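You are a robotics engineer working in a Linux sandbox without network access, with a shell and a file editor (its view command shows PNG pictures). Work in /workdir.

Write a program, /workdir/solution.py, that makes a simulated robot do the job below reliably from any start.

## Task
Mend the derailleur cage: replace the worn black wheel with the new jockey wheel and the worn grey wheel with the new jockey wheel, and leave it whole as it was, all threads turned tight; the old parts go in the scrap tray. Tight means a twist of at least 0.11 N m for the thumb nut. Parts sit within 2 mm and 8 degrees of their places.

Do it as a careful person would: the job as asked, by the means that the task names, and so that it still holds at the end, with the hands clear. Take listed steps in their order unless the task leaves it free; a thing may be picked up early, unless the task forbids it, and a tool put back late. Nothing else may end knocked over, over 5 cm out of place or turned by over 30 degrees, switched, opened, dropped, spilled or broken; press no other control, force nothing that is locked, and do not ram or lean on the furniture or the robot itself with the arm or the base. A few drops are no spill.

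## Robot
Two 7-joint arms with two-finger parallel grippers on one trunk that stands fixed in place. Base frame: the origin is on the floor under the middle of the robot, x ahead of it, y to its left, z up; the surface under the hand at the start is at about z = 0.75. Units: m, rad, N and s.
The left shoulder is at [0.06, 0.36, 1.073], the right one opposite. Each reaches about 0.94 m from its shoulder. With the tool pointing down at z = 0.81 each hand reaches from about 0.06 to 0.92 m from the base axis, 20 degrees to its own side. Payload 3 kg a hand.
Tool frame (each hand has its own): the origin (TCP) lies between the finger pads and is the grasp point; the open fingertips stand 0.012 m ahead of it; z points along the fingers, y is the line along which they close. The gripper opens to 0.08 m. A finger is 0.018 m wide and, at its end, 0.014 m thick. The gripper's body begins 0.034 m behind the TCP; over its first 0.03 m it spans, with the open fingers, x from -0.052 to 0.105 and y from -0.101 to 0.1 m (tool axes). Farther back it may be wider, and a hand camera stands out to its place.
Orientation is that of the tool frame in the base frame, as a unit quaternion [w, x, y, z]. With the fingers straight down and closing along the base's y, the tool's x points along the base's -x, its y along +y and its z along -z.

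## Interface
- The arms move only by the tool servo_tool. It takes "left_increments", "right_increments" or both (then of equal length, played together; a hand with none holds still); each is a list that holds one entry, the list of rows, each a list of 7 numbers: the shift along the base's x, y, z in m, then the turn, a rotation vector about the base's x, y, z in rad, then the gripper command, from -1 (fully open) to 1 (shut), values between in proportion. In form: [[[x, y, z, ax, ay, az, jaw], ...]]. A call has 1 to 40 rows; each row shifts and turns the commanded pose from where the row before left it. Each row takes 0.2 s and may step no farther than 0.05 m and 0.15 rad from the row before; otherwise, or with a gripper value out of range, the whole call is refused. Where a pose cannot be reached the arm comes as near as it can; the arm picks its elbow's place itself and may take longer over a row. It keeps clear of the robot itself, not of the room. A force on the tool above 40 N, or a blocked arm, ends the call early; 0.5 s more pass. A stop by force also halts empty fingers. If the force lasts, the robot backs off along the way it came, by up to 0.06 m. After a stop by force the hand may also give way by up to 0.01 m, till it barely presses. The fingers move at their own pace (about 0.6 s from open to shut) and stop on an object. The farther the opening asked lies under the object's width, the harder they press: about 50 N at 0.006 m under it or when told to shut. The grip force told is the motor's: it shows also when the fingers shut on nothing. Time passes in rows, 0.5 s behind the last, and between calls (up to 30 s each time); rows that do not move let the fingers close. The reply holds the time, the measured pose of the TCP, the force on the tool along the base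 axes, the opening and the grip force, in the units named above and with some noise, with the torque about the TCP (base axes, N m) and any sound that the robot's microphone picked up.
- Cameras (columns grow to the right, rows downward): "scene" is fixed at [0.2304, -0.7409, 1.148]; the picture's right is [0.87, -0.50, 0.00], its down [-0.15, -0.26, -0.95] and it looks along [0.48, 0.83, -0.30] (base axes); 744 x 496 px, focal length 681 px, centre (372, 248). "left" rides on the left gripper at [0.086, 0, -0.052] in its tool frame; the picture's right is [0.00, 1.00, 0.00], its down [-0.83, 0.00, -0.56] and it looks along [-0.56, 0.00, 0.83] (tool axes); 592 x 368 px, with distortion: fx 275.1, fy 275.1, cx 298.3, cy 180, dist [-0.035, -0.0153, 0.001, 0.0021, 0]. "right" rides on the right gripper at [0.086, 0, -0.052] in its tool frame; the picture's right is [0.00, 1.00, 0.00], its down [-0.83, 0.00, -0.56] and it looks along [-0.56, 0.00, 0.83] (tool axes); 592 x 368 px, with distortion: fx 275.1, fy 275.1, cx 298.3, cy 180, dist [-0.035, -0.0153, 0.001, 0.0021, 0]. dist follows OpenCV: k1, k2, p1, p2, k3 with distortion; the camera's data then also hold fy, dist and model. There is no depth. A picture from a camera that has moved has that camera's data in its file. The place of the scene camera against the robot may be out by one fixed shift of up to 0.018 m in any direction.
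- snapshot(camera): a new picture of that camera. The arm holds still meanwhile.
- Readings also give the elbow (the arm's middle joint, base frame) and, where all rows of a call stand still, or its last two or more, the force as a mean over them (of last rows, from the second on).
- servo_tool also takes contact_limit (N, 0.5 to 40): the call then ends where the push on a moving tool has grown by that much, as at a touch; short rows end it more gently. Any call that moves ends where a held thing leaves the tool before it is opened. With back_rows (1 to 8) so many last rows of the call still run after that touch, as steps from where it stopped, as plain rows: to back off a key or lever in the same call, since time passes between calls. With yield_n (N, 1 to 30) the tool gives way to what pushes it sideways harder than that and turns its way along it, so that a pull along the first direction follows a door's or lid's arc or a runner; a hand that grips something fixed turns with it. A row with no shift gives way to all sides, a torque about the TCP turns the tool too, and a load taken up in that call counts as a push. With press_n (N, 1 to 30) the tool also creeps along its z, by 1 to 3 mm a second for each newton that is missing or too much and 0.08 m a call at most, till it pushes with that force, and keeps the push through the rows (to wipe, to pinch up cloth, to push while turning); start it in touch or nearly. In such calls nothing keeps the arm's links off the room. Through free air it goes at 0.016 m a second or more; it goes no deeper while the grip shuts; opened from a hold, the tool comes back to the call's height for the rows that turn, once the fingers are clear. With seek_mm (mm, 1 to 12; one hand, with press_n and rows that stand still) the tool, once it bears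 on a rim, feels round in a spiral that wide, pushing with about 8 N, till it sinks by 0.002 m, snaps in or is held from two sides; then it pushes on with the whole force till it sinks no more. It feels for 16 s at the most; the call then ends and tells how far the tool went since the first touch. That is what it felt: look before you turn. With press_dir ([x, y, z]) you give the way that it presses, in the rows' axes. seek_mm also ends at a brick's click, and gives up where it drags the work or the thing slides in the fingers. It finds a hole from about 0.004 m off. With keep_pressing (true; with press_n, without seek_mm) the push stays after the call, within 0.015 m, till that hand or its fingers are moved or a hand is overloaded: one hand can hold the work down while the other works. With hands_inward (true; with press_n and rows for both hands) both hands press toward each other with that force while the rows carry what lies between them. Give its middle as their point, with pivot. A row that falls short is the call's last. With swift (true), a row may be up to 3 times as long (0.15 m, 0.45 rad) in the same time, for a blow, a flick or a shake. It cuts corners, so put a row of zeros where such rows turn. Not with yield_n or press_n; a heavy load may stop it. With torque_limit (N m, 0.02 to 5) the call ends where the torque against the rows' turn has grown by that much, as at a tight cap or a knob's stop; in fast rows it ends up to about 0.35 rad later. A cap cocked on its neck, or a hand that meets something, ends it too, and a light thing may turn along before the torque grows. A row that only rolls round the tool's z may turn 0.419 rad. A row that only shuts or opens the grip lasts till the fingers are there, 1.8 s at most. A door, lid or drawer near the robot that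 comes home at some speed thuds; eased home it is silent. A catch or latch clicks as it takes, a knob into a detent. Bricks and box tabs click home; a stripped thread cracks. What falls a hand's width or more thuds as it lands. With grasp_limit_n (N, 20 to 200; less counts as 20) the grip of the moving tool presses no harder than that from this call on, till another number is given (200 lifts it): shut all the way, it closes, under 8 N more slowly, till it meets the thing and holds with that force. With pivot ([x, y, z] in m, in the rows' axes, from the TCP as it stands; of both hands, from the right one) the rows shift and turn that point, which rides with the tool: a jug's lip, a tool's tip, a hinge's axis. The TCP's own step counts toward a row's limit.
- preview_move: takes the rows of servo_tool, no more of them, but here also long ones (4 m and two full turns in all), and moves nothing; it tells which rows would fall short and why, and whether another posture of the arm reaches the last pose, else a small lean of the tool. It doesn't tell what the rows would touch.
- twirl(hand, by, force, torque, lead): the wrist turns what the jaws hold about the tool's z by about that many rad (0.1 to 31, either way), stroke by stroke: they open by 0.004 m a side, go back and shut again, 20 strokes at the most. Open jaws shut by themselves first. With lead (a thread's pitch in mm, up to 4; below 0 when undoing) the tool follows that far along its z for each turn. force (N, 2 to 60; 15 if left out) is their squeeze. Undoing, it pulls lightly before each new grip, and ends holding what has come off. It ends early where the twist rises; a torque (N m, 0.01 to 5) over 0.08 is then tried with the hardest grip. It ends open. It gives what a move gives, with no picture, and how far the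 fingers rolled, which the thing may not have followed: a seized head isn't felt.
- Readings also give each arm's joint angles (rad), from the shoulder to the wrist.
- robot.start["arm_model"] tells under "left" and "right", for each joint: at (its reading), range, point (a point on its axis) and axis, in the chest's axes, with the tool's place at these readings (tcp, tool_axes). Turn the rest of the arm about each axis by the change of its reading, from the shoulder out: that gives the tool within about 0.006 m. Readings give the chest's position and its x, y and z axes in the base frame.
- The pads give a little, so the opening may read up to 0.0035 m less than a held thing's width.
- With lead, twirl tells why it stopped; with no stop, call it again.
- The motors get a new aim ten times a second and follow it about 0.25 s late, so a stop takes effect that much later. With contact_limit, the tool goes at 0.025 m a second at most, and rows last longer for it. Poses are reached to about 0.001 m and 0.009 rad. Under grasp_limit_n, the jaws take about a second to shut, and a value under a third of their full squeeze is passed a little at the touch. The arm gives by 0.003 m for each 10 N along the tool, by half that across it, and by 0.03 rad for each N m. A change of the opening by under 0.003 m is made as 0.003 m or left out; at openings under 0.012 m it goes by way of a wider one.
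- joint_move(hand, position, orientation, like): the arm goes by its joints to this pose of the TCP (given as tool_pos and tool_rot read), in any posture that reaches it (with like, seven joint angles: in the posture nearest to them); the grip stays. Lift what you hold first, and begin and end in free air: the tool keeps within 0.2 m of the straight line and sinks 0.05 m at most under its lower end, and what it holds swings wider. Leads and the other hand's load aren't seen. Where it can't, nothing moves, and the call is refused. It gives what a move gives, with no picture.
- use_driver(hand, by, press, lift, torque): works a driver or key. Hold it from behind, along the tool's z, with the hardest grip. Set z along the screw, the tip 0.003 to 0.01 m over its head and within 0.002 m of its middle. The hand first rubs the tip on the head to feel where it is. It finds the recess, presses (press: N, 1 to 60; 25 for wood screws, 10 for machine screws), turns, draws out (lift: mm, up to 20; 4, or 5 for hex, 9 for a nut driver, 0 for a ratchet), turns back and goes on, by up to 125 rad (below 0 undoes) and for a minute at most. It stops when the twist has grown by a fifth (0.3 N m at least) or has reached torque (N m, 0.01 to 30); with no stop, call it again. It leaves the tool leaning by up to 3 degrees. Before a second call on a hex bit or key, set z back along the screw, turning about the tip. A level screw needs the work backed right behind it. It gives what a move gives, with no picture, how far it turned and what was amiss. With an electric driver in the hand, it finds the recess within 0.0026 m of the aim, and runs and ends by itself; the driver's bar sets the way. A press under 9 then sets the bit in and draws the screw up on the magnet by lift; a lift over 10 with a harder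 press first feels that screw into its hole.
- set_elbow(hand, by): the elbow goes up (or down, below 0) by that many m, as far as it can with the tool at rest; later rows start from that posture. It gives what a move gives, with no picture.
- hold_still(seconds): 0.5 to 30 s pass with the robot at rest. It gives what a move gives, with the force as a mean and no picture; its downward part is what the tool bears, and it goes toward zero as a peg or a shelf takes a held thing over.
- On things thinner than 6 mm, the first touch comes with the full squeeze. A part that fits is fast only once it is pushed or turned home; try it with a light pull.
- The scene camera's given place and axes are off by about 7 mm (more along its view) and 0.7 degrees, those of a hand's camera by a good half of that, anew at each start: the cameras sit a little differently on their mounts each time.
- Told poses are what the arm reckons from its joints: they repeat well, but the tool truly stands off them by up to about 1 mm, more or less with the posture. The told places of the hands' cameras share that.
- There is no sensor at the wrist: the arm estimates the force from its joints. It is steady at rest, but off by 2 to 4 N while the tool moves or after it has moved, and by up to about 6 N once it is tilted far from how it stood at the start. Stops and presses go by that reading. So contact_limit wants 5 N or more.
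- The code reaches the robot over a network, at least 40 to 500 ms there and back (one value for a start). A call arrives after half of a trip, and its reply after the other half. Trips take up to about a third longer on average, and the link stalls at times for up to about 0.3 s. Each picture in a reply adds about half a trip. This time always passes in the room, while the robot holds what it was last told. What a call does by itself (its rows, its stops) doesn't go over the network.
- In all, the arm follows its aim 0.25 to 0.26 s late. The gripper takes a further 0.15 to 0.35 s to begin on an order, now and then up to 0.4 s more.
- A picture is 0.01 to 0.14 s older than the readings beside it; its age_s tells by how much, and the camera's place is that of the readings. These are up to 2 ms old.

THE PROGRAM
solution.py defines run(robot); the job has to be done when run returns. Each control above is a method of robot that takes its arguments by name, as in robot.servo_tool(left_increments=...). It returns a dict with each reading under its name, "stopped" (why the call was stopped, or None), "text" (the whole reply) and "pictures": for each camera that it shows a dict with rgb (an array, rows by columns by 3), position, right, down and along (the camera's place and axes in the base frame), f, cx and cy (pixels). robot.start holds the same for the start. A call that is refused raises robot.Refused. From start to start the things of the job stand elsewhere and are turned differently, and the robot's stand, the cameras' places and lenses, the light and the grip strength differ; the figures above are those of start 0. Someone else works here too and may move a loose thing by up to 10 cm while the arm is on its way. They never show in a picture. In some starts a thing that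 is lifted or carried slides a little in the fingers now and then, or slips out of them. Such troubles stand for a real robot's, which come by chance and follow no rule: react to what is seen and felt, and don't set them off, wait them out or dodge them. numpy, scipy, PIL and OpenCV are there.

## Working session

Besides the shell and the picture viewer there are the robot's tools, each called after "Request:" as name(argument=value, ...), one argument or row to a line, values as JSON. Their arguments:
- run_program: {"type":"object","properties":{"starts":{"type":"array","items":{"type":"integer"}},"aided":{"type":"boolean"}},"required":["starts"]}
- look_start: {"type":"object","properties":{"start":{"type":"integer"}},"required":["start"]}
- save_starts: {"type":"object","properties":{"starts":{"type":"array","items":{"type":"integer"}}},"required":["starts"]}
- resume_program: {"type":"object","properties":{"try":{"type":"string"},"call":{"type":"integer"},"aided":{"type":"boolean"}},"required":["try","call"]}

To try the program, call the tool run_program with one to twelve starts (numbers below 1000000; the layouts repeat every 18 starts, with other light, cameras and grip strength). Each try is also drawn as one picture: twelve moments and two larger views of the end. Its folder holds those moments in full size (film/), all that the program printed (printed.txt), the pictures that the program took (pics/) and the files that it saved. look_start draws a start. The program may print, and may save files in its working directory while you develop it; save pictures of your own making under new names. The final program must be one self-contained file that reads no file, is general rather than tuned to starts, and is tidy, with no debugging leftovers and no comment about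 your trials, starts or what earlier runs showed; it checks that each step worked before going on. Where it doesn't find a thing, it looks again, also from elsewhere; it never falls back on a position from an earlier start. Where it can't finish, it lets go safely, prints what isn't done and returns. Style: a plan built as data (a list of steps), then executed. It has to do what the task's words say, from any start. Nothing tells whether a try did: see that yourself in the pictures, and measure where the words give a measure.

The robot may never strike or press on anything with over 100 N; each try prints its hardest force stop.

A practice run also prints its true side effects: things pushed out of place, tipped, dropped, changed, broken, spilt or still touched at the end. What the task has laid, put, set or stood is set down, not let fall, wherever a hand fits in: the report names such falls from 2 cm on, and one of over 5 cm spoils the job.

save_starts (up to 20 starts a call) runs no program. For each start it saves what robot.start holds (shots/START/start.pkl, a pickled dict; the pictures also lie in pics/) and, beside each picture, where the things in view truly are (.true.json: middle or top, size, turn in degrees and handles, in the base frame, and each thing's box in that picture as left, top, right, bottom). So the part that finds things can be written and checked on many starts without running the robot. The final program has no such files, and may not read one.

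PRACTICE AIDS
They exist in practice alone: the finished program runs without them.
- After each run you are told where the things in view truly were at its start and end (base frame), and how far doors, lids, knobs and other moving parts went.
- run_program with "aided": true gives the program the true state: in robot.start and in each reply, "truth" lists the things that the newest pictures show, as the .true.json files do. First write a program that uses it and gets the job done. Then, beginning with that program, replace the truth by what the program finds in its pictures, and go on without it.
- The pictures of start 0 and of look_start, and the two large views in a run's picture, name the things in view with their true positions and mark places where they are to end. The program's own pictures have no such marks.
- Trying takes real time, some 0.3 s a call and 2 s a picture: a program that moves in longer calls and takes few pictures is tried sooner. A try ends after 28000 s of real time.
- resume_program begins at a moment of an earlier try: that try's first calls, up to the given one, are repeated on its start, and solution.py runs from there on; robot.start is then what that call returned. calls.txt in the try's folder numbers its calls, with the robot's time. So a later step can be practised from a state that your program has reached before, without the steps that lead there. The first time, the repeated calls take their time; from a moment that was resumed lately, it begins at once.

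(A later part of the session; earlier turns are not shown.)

Request:
run_program(
  starts=[37,39,41,44,46,48,50,51],
  aided=true,
)

```text
start 37: the program ran to its end; ended at 601 s after 275 calls; force stops 0; side effects: none; picture: runs/011_start37/film.png
truly, at the start (base frame, m): rear derailleur middle [0.748, 0.1, 0.789], turned -76.0 degrees; new jockey wheel middle [0.753, 0.39, 0.771], turned -92.0 degrees; new jockey wheel middle [0.749, 0.297, 0.771], turned -92.0 degrees; cage plate middle [0.748, 0.1, 0.817], turned -76.0 degrees; thumb nut middle [0.739, 0.136, 0.823], turned -76.0 degrees; thumb nut middle [0.757, 0.064, 0.823], turned -76.0 degrees; worn black wheel middle [0.739, 0.136, 0.81], turned -76.0 degrees; worn grey wheel middle [0.757, 0.064, 0.81], turned -76.0 degrees; scrap tray top [0.649, -0.089, 0.754], turned -87.0 degrees; scrap tray middle [0.649, -0.089, 0.764], turned -87.0 degrees; derailleur leaflet middle [0.857, -0.311, 0.883], turned -87.0 degrees; jockey wheel board middle [0.666, 0.347, 0.76], turned -92.0 degrees
truly, at the end (base frame, m): rear derailleur middle [0.748, 0.1, 0.789], turned -76.0 degrees; new jockey wheel middle [0.753, 0.39, 0.771], turned -92.0 degrees; new jockey wheel middle [0.749, 0.297, 0.771], turned -92.0 degrees; cage plate middle [0.662, 0.159, 0.751], turned -95.0 degrees; thumb nut middle [0.57, 0.351, 0.764], turned -119.0 degrees; thumb nut middle [0.569, 0.29, 0.764], turned 126.0 degrees; worn black wheel middle [0.739, 0.136, 0.81], turned -74.0 degrees; worn grey wheel middle [0.757, 0.064, 0.81], turned -76.0 degrees; scrap tray top [0.649, -0.089, 0.754], turned -87.0 degrees
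truly, parts that move: pliers handle turns from -6 (shut) to 32 (open) degrees: -0 at the start, -0 to -0 on the way, -0 at the end; ninth length of chain turns from -100 (shut) to 100 (open) degrees: -0 at the start, -0 to -0 on the way, -0 at the end; eighth length of chain turns from -100 (shut) to 100 (open) degrees: 0 at the start, 0 to 0 on the way, 0 at the end; derailleur cage turns from 0 (shut) to 70 (open) degrees: -0 at the start, -0 to -0 on the way, -0 at the end; second length of chain turns from -100 (shut) to 100 (open) degrees: -0 at the start, -0 to -0 on the way, -0 at the end; nineteenth length of chain turns from -100 (shut) to 100 (open) degrees: 0 at the start, 0 to 0 on the way, 0 at the end; third length of chain turns from -100 (shut) to 100 (open) degrees: -0 at the start, -0 to -0 on the way, -0 at the end; eighteenth length of chain turns from -100 (shut) to 100 (open) degrees: 0 at the start, 0 to 0 on the way, 0 at the end
Trying to lay the first nut aside: the first nut has left the fingers.
Trying to lay the first nut aside: the fingers do not get down to the first nut.
Trying to lay the plate aside: the plate has left the fingers.
Trying to lay the plate aside: the fingers do not get down to the plate.
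Trying to lay the plate aside: the fingers do not get down to the plate.
Trying to lay the plate aside: the fingers do not get down to the plate.
Trying to lay the plate aside: the fingers do not get down to the plate.
Trying to lay the plate aside: the fingers do not get down to the plate.
Trying to lay the plate aside: the fingers do not get down to the plate.
Trying to lay the plate aside: the fingers do not get down to the plate.
Trying to lay the plate aside: the fingers do not get down to the plate.
Trying to lay the plate aside: the fingers do not get down to the plate.
Not done: lay the plate aside; scrap the worn black wheel; fit a new wheel in its place; scrap the worn grey wheel; fit a new wheel in its place; put the plate back; set the first nut on its stud; tighten the first nut; set the second nut on its stud; tighten the second nut; take the hands clear.

start 39: the program ran to its end; ended at 1068 s after 479 calls; force stops 0; side effects: none; picture: runs/011_start39/film.png
truly, at the start (base frame, m): rear derailleur middle [0.657, 0.102, 0.789], turned -163.0 degrees; new jockey wheel middle [0.715, 0.352, 0.771], turned -93.0 degrees; new jockey wheel middle [0.711, 0.259, 0.771], turned -93.0 degrees; cage plate middle [0.657, 0.102, 0.817], turned -163.0 degrees; thumb nut middle [0.692, 0.112, 0.823], turned -163.0 degrees; thumb nut middle [0.621, 0.091, 0.823], turned -163.0 degrees; worn black wheel middle [0.692, 0.112, 0.81], turned -163.0 degrees; worn grey wheel middle [0.621, 0.091, 0.81], turned -163.0 degrees; scrap tray top [0.61, -0.139, 0.754], turned -86.0 degrees; scrap tray middle [0.61, -0.139, 0.764], turned -86.0 degrees; jockey wheel board middle [0.628, 0.31, 0.76], turned -93.0 degrees; derailleur leaflet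 middle [0.842, -0.34, 0.883], turned -90.0 degrees
truly, at the end (base frame, m): rear derailleur middle [0.656, 0.102, 0.789], turned -164.0 degrees; new jockey wheel middle [0.621, 0.09, 0.81], turned -82.0 degrees; new jockey wheel middle [0.692, 0.112, 0.81], turned -49.0 degrees; cage plate middle [0.657, 0.101, 0.817], turned -163.0 degrees; thumb nut middle [0.692, 0.112, 0.823], turned 45.0 degrees; thumb nut middle [0.621, 0.091, 0.823], turned 41.0 degrees; worn black wheel middle [0.588, -0.123, 0.758], turned 160.0 degrees; worn grey wheel middle [0.63, -0.157, 0.758], turned 176.0 degrees; scrap tray top [0.61, -0.14, 0.754], turned -86.0 degrees
truly, parts that move: pliers handle turns from -6 (shut) to 32 (open) degrees: -0 at the start, -0 to -0 on the way, -0 at the end; ninth length of chain turns from -100 (shut) to 100 (open) degrees: -0 at the start, -0 to -0 on the way, -0 at the end; eighth length of chain turns from -100 (shut) to 100 (open) degrees: 0 at the start, 0 to 0 on the way, 0 at the end; third length of chain turns from -100 (shut) to 100 (open) degrees: -0 at the start, -0 to -0 on the way, -0 at the end; second length of chain turns from -100 (shut) to 100 (open) degrees: -0 at the start, -0 to -0 on the way, -0 at the end; fourth length of chain turns from -100 (shut) to 100 (open) degrees: 0 at the start, 0 to 0 on the way, 0 at the end; fifth length of chain turns from -100 (shut) to 100 (open) degrees: -0 at the start, -0 to -0 on the way, -0 at the end; sixth length of chain turns from -100 (shut) to 100 (open) degrees: -0 at the start, -0 to -0 on the way, -0 at the end
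Trying to lay the first nut aside: the first nut has left the fingers.
Trying to fit a new wheel in its place: the first new wheel has left the fingers.
Trying to scrap the worn grey wheel: the worn grey wheel has left the fingers.
Trying to fit a new wheel in its place: the second new wheel has left the fingers.
Trying to set the first nut on its stud: the first nut has left the fingers.
The cage is mended and the worn wheels are in the scrap tray.

start 41: the program ran to its end; ended at 566 s after 269 calls; force stops 0; side effects: none; picture: runs/011_start41/film.png
truly, at the start (base frame, m): rear derailleur middle [0.731, 0.151, 0.789], turned -55.0 degrees; new jockey wheel middle [0.753, 0.477, 0.771], turned -83.0 degrees; new jockey wheel middle [0.764, 0.385, 0.771], turned -83.0 degrees; cage plate middle [0.731, 0.151, 0.817], turned -55.0 degrees; thumb nut middle [0.71, 0.182, 0.823], turned -55.0 degrees; thumb nut middle [0.752, 0.121, 0.823], turned -55.0 degrees; worn black wheel middle [0.71, 0.181, 0.81], turned -55.0 degrees; worn grey wheel middle [0.753, 0.121, 0.81], turned -55.0 degrees; scrap tray top [0.673, -0.063, 0.754], turned -84.0 degrees; scrap tray middle [0.673, -0.063, 0.764], turned -84.0 degrees; jockey wheel board middle [0.674, 0.421, 0.76], turned -83.0 degrees; derailleur leaflet middle [0.918, -0.243, 0.883], turned -81.0 degrees
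truly, at the end (base frame, m): rear derailleur middle [0.731, 0.151, 0.789], turned -55.0 degrees; new jockey wheel middle [0.751, 0.477, 0.771], turned -83.0 degrees; new jockey wheel middle [0.762, 0.386, 0.771], turned -83.0 degrees; cage plate middle [0.733, 0.265, 0.751], turned -44.0 degrees; thumb nut middle [0.69, 0.425, 0.764], turned -137.0 degrees; worn black wheel middle [0.71, 0.181, 0.81], turned -54.0 degrees; worn grey wheel middle [0.753, 0.121, 0.81], turned -55.0 degrees; scrap tray top [0.673, -0.063, 0.754], turned -84.0 degrees
truly, parts that move: pliers handle turns from -6 (shut) to 32 (open) degrees: -0 at the start, -0 to -0 on the way, -0 at the end; ninth length of chain turns from -100 (shut) to 100 (open) degrees: -0 at the start, -0 to -0 on the way, -0 at the end; eighth length of chain turns from -100 (shut) to 100 (open) degrees: 0 at the start, 0 to 0 on the way, 0 at the end; derailleur cage turns from 0 (shut) to 70 (open) degrees: -0 at the start, -0 to -0 on the way, -0 at the end; second length of chain turns from -100 (shut) to 100 (open) degrees: -0 at the start, -0 to -0 on the way, -0 at the end; third length of chain turns from -100 (shut) to 100 (open) degrees: -0 at the start, -0 to -0 on the way, -0 at the end; fourth length of chain turns from -100 (shut) to 100 (open) degrees: 0 at the start, 0 to 0 on the way, 0 at the end; eighteenth length of chain turns from -100 (shut) to 100 (open) degrees: 0 at the start, 0 to 0 on the way, 0 at the end
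Trying to lay the first nut aside: the first nut has left the fingers.
Trying to lay the first nut aside: the first nut lay askew and needs a fresh grip.
Trying to lay the second nut aside: the second nut has left the fingers.
Trying to lay the plate aside: the plate has left the fingers.
Trying to lay the plate aside: the fingers do not get down to the plate.
Trying to lay the plate aside: the fingers do not get down to the plate.
Trying to lay the plate aside: the fingers do not get down to the plate.
Trying to lay the plate aside: the fingers do not get down to the plate.
Trying to lay the plate aside: the fingers do not get down to the plate.
Trying to lay the plate aside: the fingers do not get down to the plate.
Trying to lay the plate aside: the fingers do not get down to the plate.
Trying to lay the plate aside: the fingers do not get down to the plate.
Trying to lay the plate aside: the fingers do not get down to the plate.
Not done: lay the plate aside; scrap the worn black wheel; fit a new wheel in its place; scrap the worn grey wheel; fit a new wheel in its place; put the plate back; set the first nut on its stud; tighten the first nut; set the second nut on its stud; tighten the second nut; take the hands clear.

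start 44: the program ran to its end; ended at 1755 s after 648 calls; force stops 0; side effects: none; picture: runs/011_start44/film.png
truly, at the start (base frame, m): rear derailleur middle [0.658, 0.035, 0.789], turned -95.0 degrees; new jockey wheel middle [0.691, 0.333, 0.771], turned -88.0 degrees; new jockey wheel middle [0.694, 0.241, 0.771], turned -88.0 degrees; cage plate middle [0.658, 0.035, 0.817], turned -95.0 degrees; thumb nut middle [0.661, 0.072, 0.823], turned -95.0 degrees; thumb nut middle [0.655, -0.002, 0.823], turned -95.0 degrees; worn black wheel middle [0.661, 0.072, 0.81], turned -95.0 degrees; worn grey wheel middle [0.655, -0.002, 0.81], turned -95.0 degrees; scrap tray top [0.519, -0.155, 0.754], turned -95.0 degrees; scrap tray middle [0.519, -0.155, 0.764], turned -95.0 degrees; jockey wheel board middle [0.607, 0.285, 0.76], turned -88.0 degrees; derailleur leaflet middle [0.709, -0.385, 0.883], turned -94.0 degrees; pliers handle middle [0.827, -0.12, 0.755], turned to -0.0 degrees (shut -6.0, open 32.0); pliers middle [0.819, -0.123, 0.755], turned -95.0 degrees
truly, at the end (base frame, m): rear derailleur middle [0.667, -0.011, 0.789], turned -70.0 degrees; new jockey wheel middle [0.679, -0.046, 0.81], turned 176.0 degrees; new jockey wheel middle [0.654, 0.025, 0.81], turned 122.0 degrees; cage plate middle [0.667, -0.011, 0.817], turned -70.0 degrees; thumb nut middle [0.68, -0.045, 0.823], turned 114.0 degrees; thumb nut middle [0.654, 0.024, 0.823], turned 150.0 degrees; worn black wheel middle [0.542, -0.138, 0.758], turned -30.0 degrees; worn grey wheel middle [0.51, -0.169, 0.759], turned -96.0 degrees; scrap tray top [0.52, -0.153, 0.754], turned -95.0 degrees; spare pedal middle [0.438, -0.655, 0.761], turned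 -9.0 degrees; spare pedal platform middle [0.43, -0.71, 0.761], turned to 0.0 degrees (shut 0.0, open 360.0); derailleur leaflet middle [0.709, -0.385, 0.883], turned -94.0 degrees; pedal middle [0.549, -0.664, 0.761], turned 5.0 degrees
truly, parts that move: pliers handle turns from -6 (shut) to 32 (open) degrees: -0 at the start, -0 to -0 on the way, -0 at the end; spare pedal platform turns from 0 (shut) to 360 (open) degrees: 0 at the start, 0 to 0 on the way, 0 at the end; third length of chain turns from -100 (shut) to 100 (open) degrees: -0 at the start, -0 to -0 on the way, -0 at the end; second length of chain turns from -100 (shut) to 100 (open) degrees: -0 at the start, -0 to -0 on the way, -0 at the end; fourth length of chain turns from -100 (shut) to 100 (open) degrees: 0 at the start, 0 to 0 on the way, 0 at the end; derailleur cage turns from 0 (shut) to 70 (open) degrees: -0 at the start, -0 to -0 on the way, -0 at the end; fifth length of chain turns from -100 (shut) to 100 (open) degrees: -0 at the start, -0 to -0 on the way, -0 at the end; sixth length of chain turns from -100 (shut) to 100 (open) degrees: -0 at the start, -0 to -0 on the way, -0 at the end
Trying to fit a new wheel in its place: the first new wheel has left the fingers.
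Trying to fit a new wheel in its place: the first new wheel lay askew and needs a fresh grip.
Trying to scrap the worn grey wheel: the worn grey wheel has left the fingers.
Trying to scrap the worn grey wheel: the fingers do not get down to the worn grey wheel.
Trying to scrap the worn grey wheel: the fingers do not get down to the worn grey wheel.
Trying to scrap the worn grey wheel: the fingers do not get down to the worn grey wheel.
Trying to scrap the worn grey wheel: the worn grey wheel does not keep still.
Trying to scrap the worn grey wheel: the fingers did not close on the worn grey wheel.
The cage is mended and the worn wheels are in the scrap tray.

start 46: the program ran to its end; ended at 1043 s after 476 calls; force stops 0; side effects: none; picture: runs/011_start46/film.png
truly, at the start (base frame, m): rear derailleur middle [0.625, 0.093, 0.789], turned -96.0 degrees; new jockey wheel middle [0.652, 0.425, 0.771], turned -87.0 degrees; new jockey wheel middle [0.657, 0.333, 0.771], turned -87.0 degrees; cage plate middle [0.625, 0.093, 0.817], turned -96.0 degrees; thumb nut middle [0.629, 0.13, 0.823], turned -96.0 degrees; thumb nut middle [0.621, 0.056, 0.823], turned -96.0 degrees; worn black wheel middle [0.629, 0.129, 0.81], turned -96.0 degrees; worn grey wheel middle [0.621, 0.055, 0.81], turned -96.0 degrees; scrap tray top [0.605, -0.097, 0.754], turned -80.0 degrees; scrap tray middle [0.605, -0.097, 0.764], turned -80.0 degrees; jockey wheel board middle [0.569, 0.375, 0.76], turned -87.0 degrees; derailleur leaflet middle [0.851, -0.275, 0.883], turned -85.0 degrees
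truly, at the end (base frame, m): rear derailleur middle [0.595, 0.203, 0.793], turned -89.0 degrees; new jockey wheel middle [0.596, 0.165, 0.813], turned -104.0 degrees; new jockey wheel middle [0.595, 0.238, 0.817], turned -54.0 degrees; cage plate middle [0.595, 0.202, 0.821], turned -89.0 degrees; thumb nut middle [0.595, 0.238, 0.834], turned 173.0 degrees; thumb nut middle [0.479, 0.311, 0.764], turned -169.0 degrees; worn black wheel middle [0.622, -0.079, 0.758], turned -15.0 degrees; worn grey wheel middle [0.589, -0.119, 0.758], turned -64.0 degrees; scrap tray top [0.606, -0.098, 0.754], turned -80.0 degrees; jockey wheel board middle [0.569, 0.376, 0.76], turned -87.0 degrees
truly, parts that move: pliers handle turns from -6 (shut) to 32 (open) degrees: -0 at the start, -0 to -0 on the way, -0 at the end; ninth length of chain turns from -100 (shut) to 100 (open) degrees: -0 at the start, -0 to -0 on the way, -0 at the end; second length of chain turns from -100 (shut) to 100 (open) degrees: -0 at the start, -0 to -0 on the way, -0 at the end; third length of chain turns from -100 (shut) to 100 (open) degrees: -0 at the start, -0 to -0 on the way, -0 at the end; fourth length of chain turns from -100 (shut) to 100 (open) degrees: 0 at the start, 0 to 0 on the way, 0 at the end; fifth length of chain turns from -100 (shut) to 100 (open) degrees: -0 at the start, -0 to -0 on the way, -0 at the end; eighteenth length of chain turns from -100 (shut) to 100 (open) degrees: 0 at the start, 0 to 0 on the way, 0 at the end; sixth length of chain turns from -100 (shut) to 100 (open) degrees: -0 at the start, -0 to -0 on the way, -0 at the end
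Trying to lay the second nut aside: the second nut has left the fingers.
Trying to scrap the worn grey wheel: the worn grey wheel has left the fingers.
Trying to put the plate back: the plate has left the fingers.
Trying to set the first nut on its stud: the first nut does not go down to its place.
Trying to set the first nut on its stud: the first nut is not at its place.
Trying to set the first nut on its stud: the first nut does not come off.
Trying to set the first nut on its stud: the first nut does not come off.
Trying to set the first nut on its stud: the first nut does not come off.
Trying to set the first nut on its stud: the first nut does not come off.
Trying to set the first nut on its stud: the first nut does not come off.
Trying to set the first nut on its stud: the first nut does not come off.
Trying to set the first nut on its stud: the first nut does not come off.
Trying to set the first nut on its stud: the first nut does not come off.
Not done: set the first nut on its stud; tighten the first nut; set the second nut on its stud; tighten the second nut; take the hands clear.

start 48: the program ran to its end; ended at 1294 s after 615 calls; force stops 0; side effects: none; picture: runs/011_start48/film.png
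truly, at the start (base frame, m): rear derailleur middle [0.671, 0.072, 0.789], turned -137.0 degrees; new jockey wheel middle [0.705, 0.427, 0.771], turned -79.0 degrees; new jockey wheel middle [0.722, 0.336, 0.771], turned -79.0 degrees; cage plate middle [0.671, 0.072, 0.817], turned -137.0 degrees; thumb nut middle [0.699, 0.097, 0.823], turned -137.0 degrees; thumb nut middle [0.644, 0.047, 0.823], turned -137.0 degrees; worn black wheel middle [0.698, 0.097, 0.81], turned -137.0 degrees; worn grey wheel middle [0.644, 0.046, 0.81], turned -137.0 degrees; scrap tray top [0.573, -0.117, 0.754], turned -90.0 degrees; scrap tray middle [0.573, -0.117, 0.764], turned -90.0 degrees; derailleur leaflet middle [0.795, -0.32, 0.883], turned -84.0 degrees; jockey wheel board middle [0.63, 0.366, 0.76], turned -79.0 degrees; pliers handle middle [0.877, -0.058, 0.755], turned to -0.0 degrees (shut -6.0, open 32.0); pliers middle [0.869, -0.062, 0.755], turned -90.0 degrees; box spanner middle [0.882, 0.034, 0.767], turned -72.0 degrees
truly, at the end (base frame, m): rear derailleur middle [0.67, 0.071, 0.789], turned -137.0 degrees; new jockey wheel middle [0.643, 0.045, 0.81], turned -137.0 degrees; new jockey wheel middle [0.697, 0.095, 0.81], turned -137.0 degrees; cage plate middle [0.67, 0.07, 0.817], turned -137.0 degrees; thumb nut middle [0.698, 0.096, 0.823], turned 70.0 degrees; thumb nut middle [0.643, 0.046, 0.823], turned 24.0 degrees; worn black wheel middle [0.592, -0.1, 0.758], turned -25.0 degrees; worn grey wheel middle [0.556, -0.136, 0.758], turned -25.0 degrees; scrap tray top [0.573, -0.117, 0.754], turned -90.0 degrees; spare pedal middle [0.532, -0.623, 0.761], turned -4.0 degrees; spare pedal platform middle [0.528, -0.678, 0.761], turned to 0.0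 degrees (shut 0.0, open 360.0)
truly, parts that move: pliers handle turns from -6 (shut) to 32 (open) degrees: -0 at the start, -0 to -0 on the way, -0 at the end; spare pedal platform turns from 0 (shut) to 360 (open) degrees: 0 at the start, 0 to 0 on the way, 0 at the end; ninth length of chain turns from -100 (shut) to 100 (open) degrees: -0 at the start, -0 to -0 on the way, -0 at the end; eighth length of chain turns from -100 (shut) to 100 (open) degrees: 0 at the start, 0 to 0 on the way, 0 at the end; derailleur cage turns from 0 (shut) to 70 (open) degrees: -0 at the start, -0 to -0 on the way, -0 at the end; second length of chain turns from -100 (shut) to 100 (open) degrees: -0 at the start, -0 to -0 on the way, -0 at the end; third length of chain turns from -100 (shut) to 100 (open) degrees: -0 at the start, -0 to -0 on the way, -0 at the end; fourth length of chain turns from -100 (shut) to 100 (open) degrees: 0 at the start, 0 to 0 on the way, 0 at the end
Trying to lay the first nut aside: the first nut has left the fingers.
Trying to lay the first nut aside: the fingers do not get down to the first nut.
Trying to lay the first nut aside: the fingers do not get down to the first nut.
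Trying to lay the first nut aside: the fingers do not get down to the first nut.
Trying to lay the first nut aside: the fingers do not get down to the first nut.
Trying to lay the first nut aside: the fingers do not get down to the first nut.
Trying to lay the first nut aside: the fingers do not get down to the first nut.
Trying to lay the first nut aside: the fingers do not get down to the first nut.
Trying to lay the first nut aside: the first nut lay askew and needs a fresh grip.
Trying to undo the second nut: the second nut does not come off.
Trying to undo the second nut: the second nut does not come off.
Trying to set the second nut on its stud: the second nut has left the fingers.
Trying to set the second nut on its stud: the second nut lay askew and needs a fresh grip.
The cage is mended and the worn wheels are in the scrap tray.

start 50: the program ran to its end; ended at 1560 s after 400 calls; force stops 0; side effects: dr worn was dropped, not set down; picture: runs/011_start50/film.png
truly, at the start (base frame, m): rear derailleur middle [0.664, 0.168, 0.789], turned -149.0 degrees; new jockey wheel middle [0.608, 0.47, 0.771], turned -81.0 degrees; new jockey wheel middle [0.623, 0.379, 0.771], turned -81.0 degrees; cage plate middle [0.664, 0.168, 0.817], turned -149.0 degrees; thumb nut middle [0.696, 0.187, 0.823], turned -149.0 degrees; thumb nut middle [0.633, 0.149, 0.823], turned -149.0 degrees; worn black wheel middle [0.696, 0.187, 0.81], turned -149.0 degrees; worn grey wheel middle [0.632, 0.149, 0.81], turned -149.0 degrees; scrap tray top [0.585, -0.086, 0.754], turned -77.0 degrees; scrap tray middle [0.585, -0.086, 0.764], turned -77.0 degrees; derailleur leaflet middle [0.828, -0.228, 0.883], turned -74.0 degrees; jockey wheel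 board middle [0.532, 0.411, 0.76], turned -81.0 degrees; pliers handle middle [0.868, 0.039, 0.755], turned to -0.0 degrees (shut -6.0, open 32.0); pliers middle [0.861, 0.034, 0.755], turned -77.0 degrees; box spanner middle [0.852, 0.131, 0.767], turned -59.0 degrees
truly, at the end (base frame, m): rear derailleur middle [0.664, 0.168, 0.789], turned -149.0 degrees; new jockey wheel middle [0.608, 0.47, 0.771], turned -81.0 degrees; new jockey wheel middle [0.696, 0.187, 0.81], turned -34.0 degrees; cage plate middle [0.48, 0.403, 0.772], turned -81.0 degrees; thumb nut middle [0.551, 0.414, 0.764], turned 119.0 degrees; thumb nut middle [0.436, 0.395, 0.764], turned 125.0 degrees; worn black wheel middle [0.561, -0.074, 0.758], turned -175.0 degrees; worn grey wheel middle [0.604, 0.062, 0.754], turned 168.0 degrees; scrap tray top [0.586, -0.087, 0.754], turned -77.0 degrees; jockey wheel board middle [0.532, 0.411, 0.76], turned -81.0 degrees
truly, parts that move: pliers handle turns from -6 (shut) to 32 (open) degrees: -0 at the start, -0 to -0 on the way, -0 at the end; ninth length of chain turns from -100 (shut) to 100 (open) degrees: -0 at the start, -0 to -0 on the way, -0 at the end; eighth length of chain turns from -100 (shut) to 100 (open) degrees: 0 at the start, 0 to 0 on the way, 0 at the end; fifth length of chain turns from -100 (shut) to 100 (open) degrees: -0 at the start, -0 to -0 on the way, -0 at the end; sixth length of chain turns from -100 (shut) to 100 (open) degrees: -0 at the start, -0 to -0 on the way, -0 at the end; third length of chain turns from -100 (shut) to 100 (open) degrees: -0 at the start, -0 to -0 on the way, -0 at the end; second length of chain turns from -100 (shut) to 100 (open) degrees: -0 at the start, -0 to -0 on the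 way, -0 at the end; fourth length of chain turns from -100 (shut) to 100 (open) degrees: 0 at the start, 0 to 0 on the way, 0 at the end
Trying to lay the first nut aside: the first nut has left the fingers.
Trying to scrap the worn grey wheel: the worn grey wheel has left the fingers.
Trying to scrap the worn grey wheel: the worn grey wheel is not to be seen.
Trying to scrap the worn grey wheel: the worn grey wheel is not to be seen.
Trying to scrap the worn grey wheel: the worn grey wheel is not to be seen.
Trying to scrap the worn grey wheel: the worn grey wheel is not to be seen.
Trying to scrap the worn grey wheel: the worn grey wheel is not to be seen.
Trying to scrap the worn grey wheel: the worn grey wheel is not to be seen.
Trying to scrap the worn grey wheel: the worn grey wheel is not to be seen.
Trying to scrap the worn grey wheel: the worn grey wheel is not to be seen.
Trying to scrap the worn grey wheel: the worn grey wheel is not to be seen.
Not done: scrap the worn grey wheel; fit a new wheel in its place; put the plate back; set the first nut on its stud; tighten the first nut; set the second nut on its stud; tighten the second nut; take the hands clear.

start 51: the program ran to its end; ended at 509 s after 255 calls; force stops 0; side effects: none; picture: runs/011_start51/film.png
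truly, at the start (base frame, m): rear derailleur middle [0.66, 0.181, 0.789], turned -137.0 degrees; new jockey wheel middle [0.641, 0.447, 0.771], turned -85.0 degrees; new jockey wheel middle [0.649, 0.355, 0.771], turned -85.0 degrees; cage plate middle [0.661, 0.181, 0.817], turned -137.0 degrees; thumb nut middle [0.688, 0.206, 0.823], turned -137.0 degrees; thumb nut middle [0.633, 0.156, 0.823], turned -137.0 degrees; worn black wheel middle [0.687, 0.206, 0.81], turned -137.0 degrees; worn grey wheel middle [0.633, 0.155, 0.81], turned -137.0 degrees; scrap tray top [0.601, -0.03, 0.754], turned -78.0 degrees; jockey wheel board middle [0.56, 0.394, 0.76], turned -85.0 degrees; scrap tray middle [0.601, -0.03, 0.764], turned -78.0 degrees; derailleur leaflet middle [0.873, -0.196, 0.883], turned -77.0 degrees
truly, at the end (base frame, m): rear derailleur middle [0.661, 0.181, 0.789], turned -137.0 degrees; new jockey wheel middle [0.641, 0.447, 0.771], turned -85.0 degrees; new jockey wheel middle [0.649, 0.355, 0.771], turned -85.0 degrees; cage plate middle [0.55, 0.353, 0.76], turned -142.0 degrees; thumb nut middle [0.464, 0.387, 0.764], turned 111.0 degrees; thumb nut middle [0.58, 0.398, 0.764], turned 115.0 degrees; worn black wheel middle [0.688, 0.206, 0.81], turned -137.0 degrees; worn grey wheel middle [0.633, 0.156, 0.81], turned -137.0 degrees; scrap tray top [0.601, -0.03, 0.754], turned -78.0 degrees; jockey wheel board middle [0.56, 0.394, 0.76], turned -85.0 degrees
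truly, parts that move: pliers handle turns from -6 (shut) to 32 (open) degrees: -0 at the start, -0 to -0 on the way, -0 at the end; ninth length of chain turns from -100 (shut) to 100 (open) degrees: -0 at the start, -0 to -0 on the way, -0 at the end; third length of chain turns from -100 (shut) to 100 (open) degrees: -0 at the start, -0 to -0 on the way, -0 at the end; fourth length of chain turns from -100 (shut) to 100 (open) degrees: 0 at the start, 0 to 0 on the way, 0 at the end; fifth length of chain turns from -100 (shut) to 100 (open) degrees: -0 at the start, -0 to -0 on the way, -0 at the end; sixth length of chain turns from -100 (shut) to 100 (open) degrees: -0 at the start, -0 to -0 on the way, -0 at the end; second length of chain turns from -100 (shut) to 100 (open) degrees: -0 at the start, -0 to -0 on the way, -0 at the end
Trying to lay the first nut aside: the first nut has left the fingers.
Trying to lay the plate aside: the plate has left the fingers.
Trying to lay the plate aside: the fingers do not get down to the plate.
Trying to lay the plate aside: the fingers do not get down to the plate.
Trying to lay the plate aside: the fingers do not get down to the plate.
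Trying to lay the plate aside: the fingers do not get down to the plate.
Trying to lay the plate aside: the fingers do not get down to the plate.
Trying to lay the plate aside: the fingers do not get down to the plate.
Trying to lay the plate aside: the fingers do not get down to the plate.
Trying to lay the plate aside: the fingers do not get down to the plate.
Trying to lay the plate aside: the fingers do not get down to the plate.
Not done: lay the plate aside; scrap the worn black wheel; fit a new wheel in its place; scrap the worn grey wheel; fit a new wheel in its place; put the plate back; set the first nut on its stud; tighten the first nut; set the second nut on its stud; tighten the second nut; take the hands clear.
```

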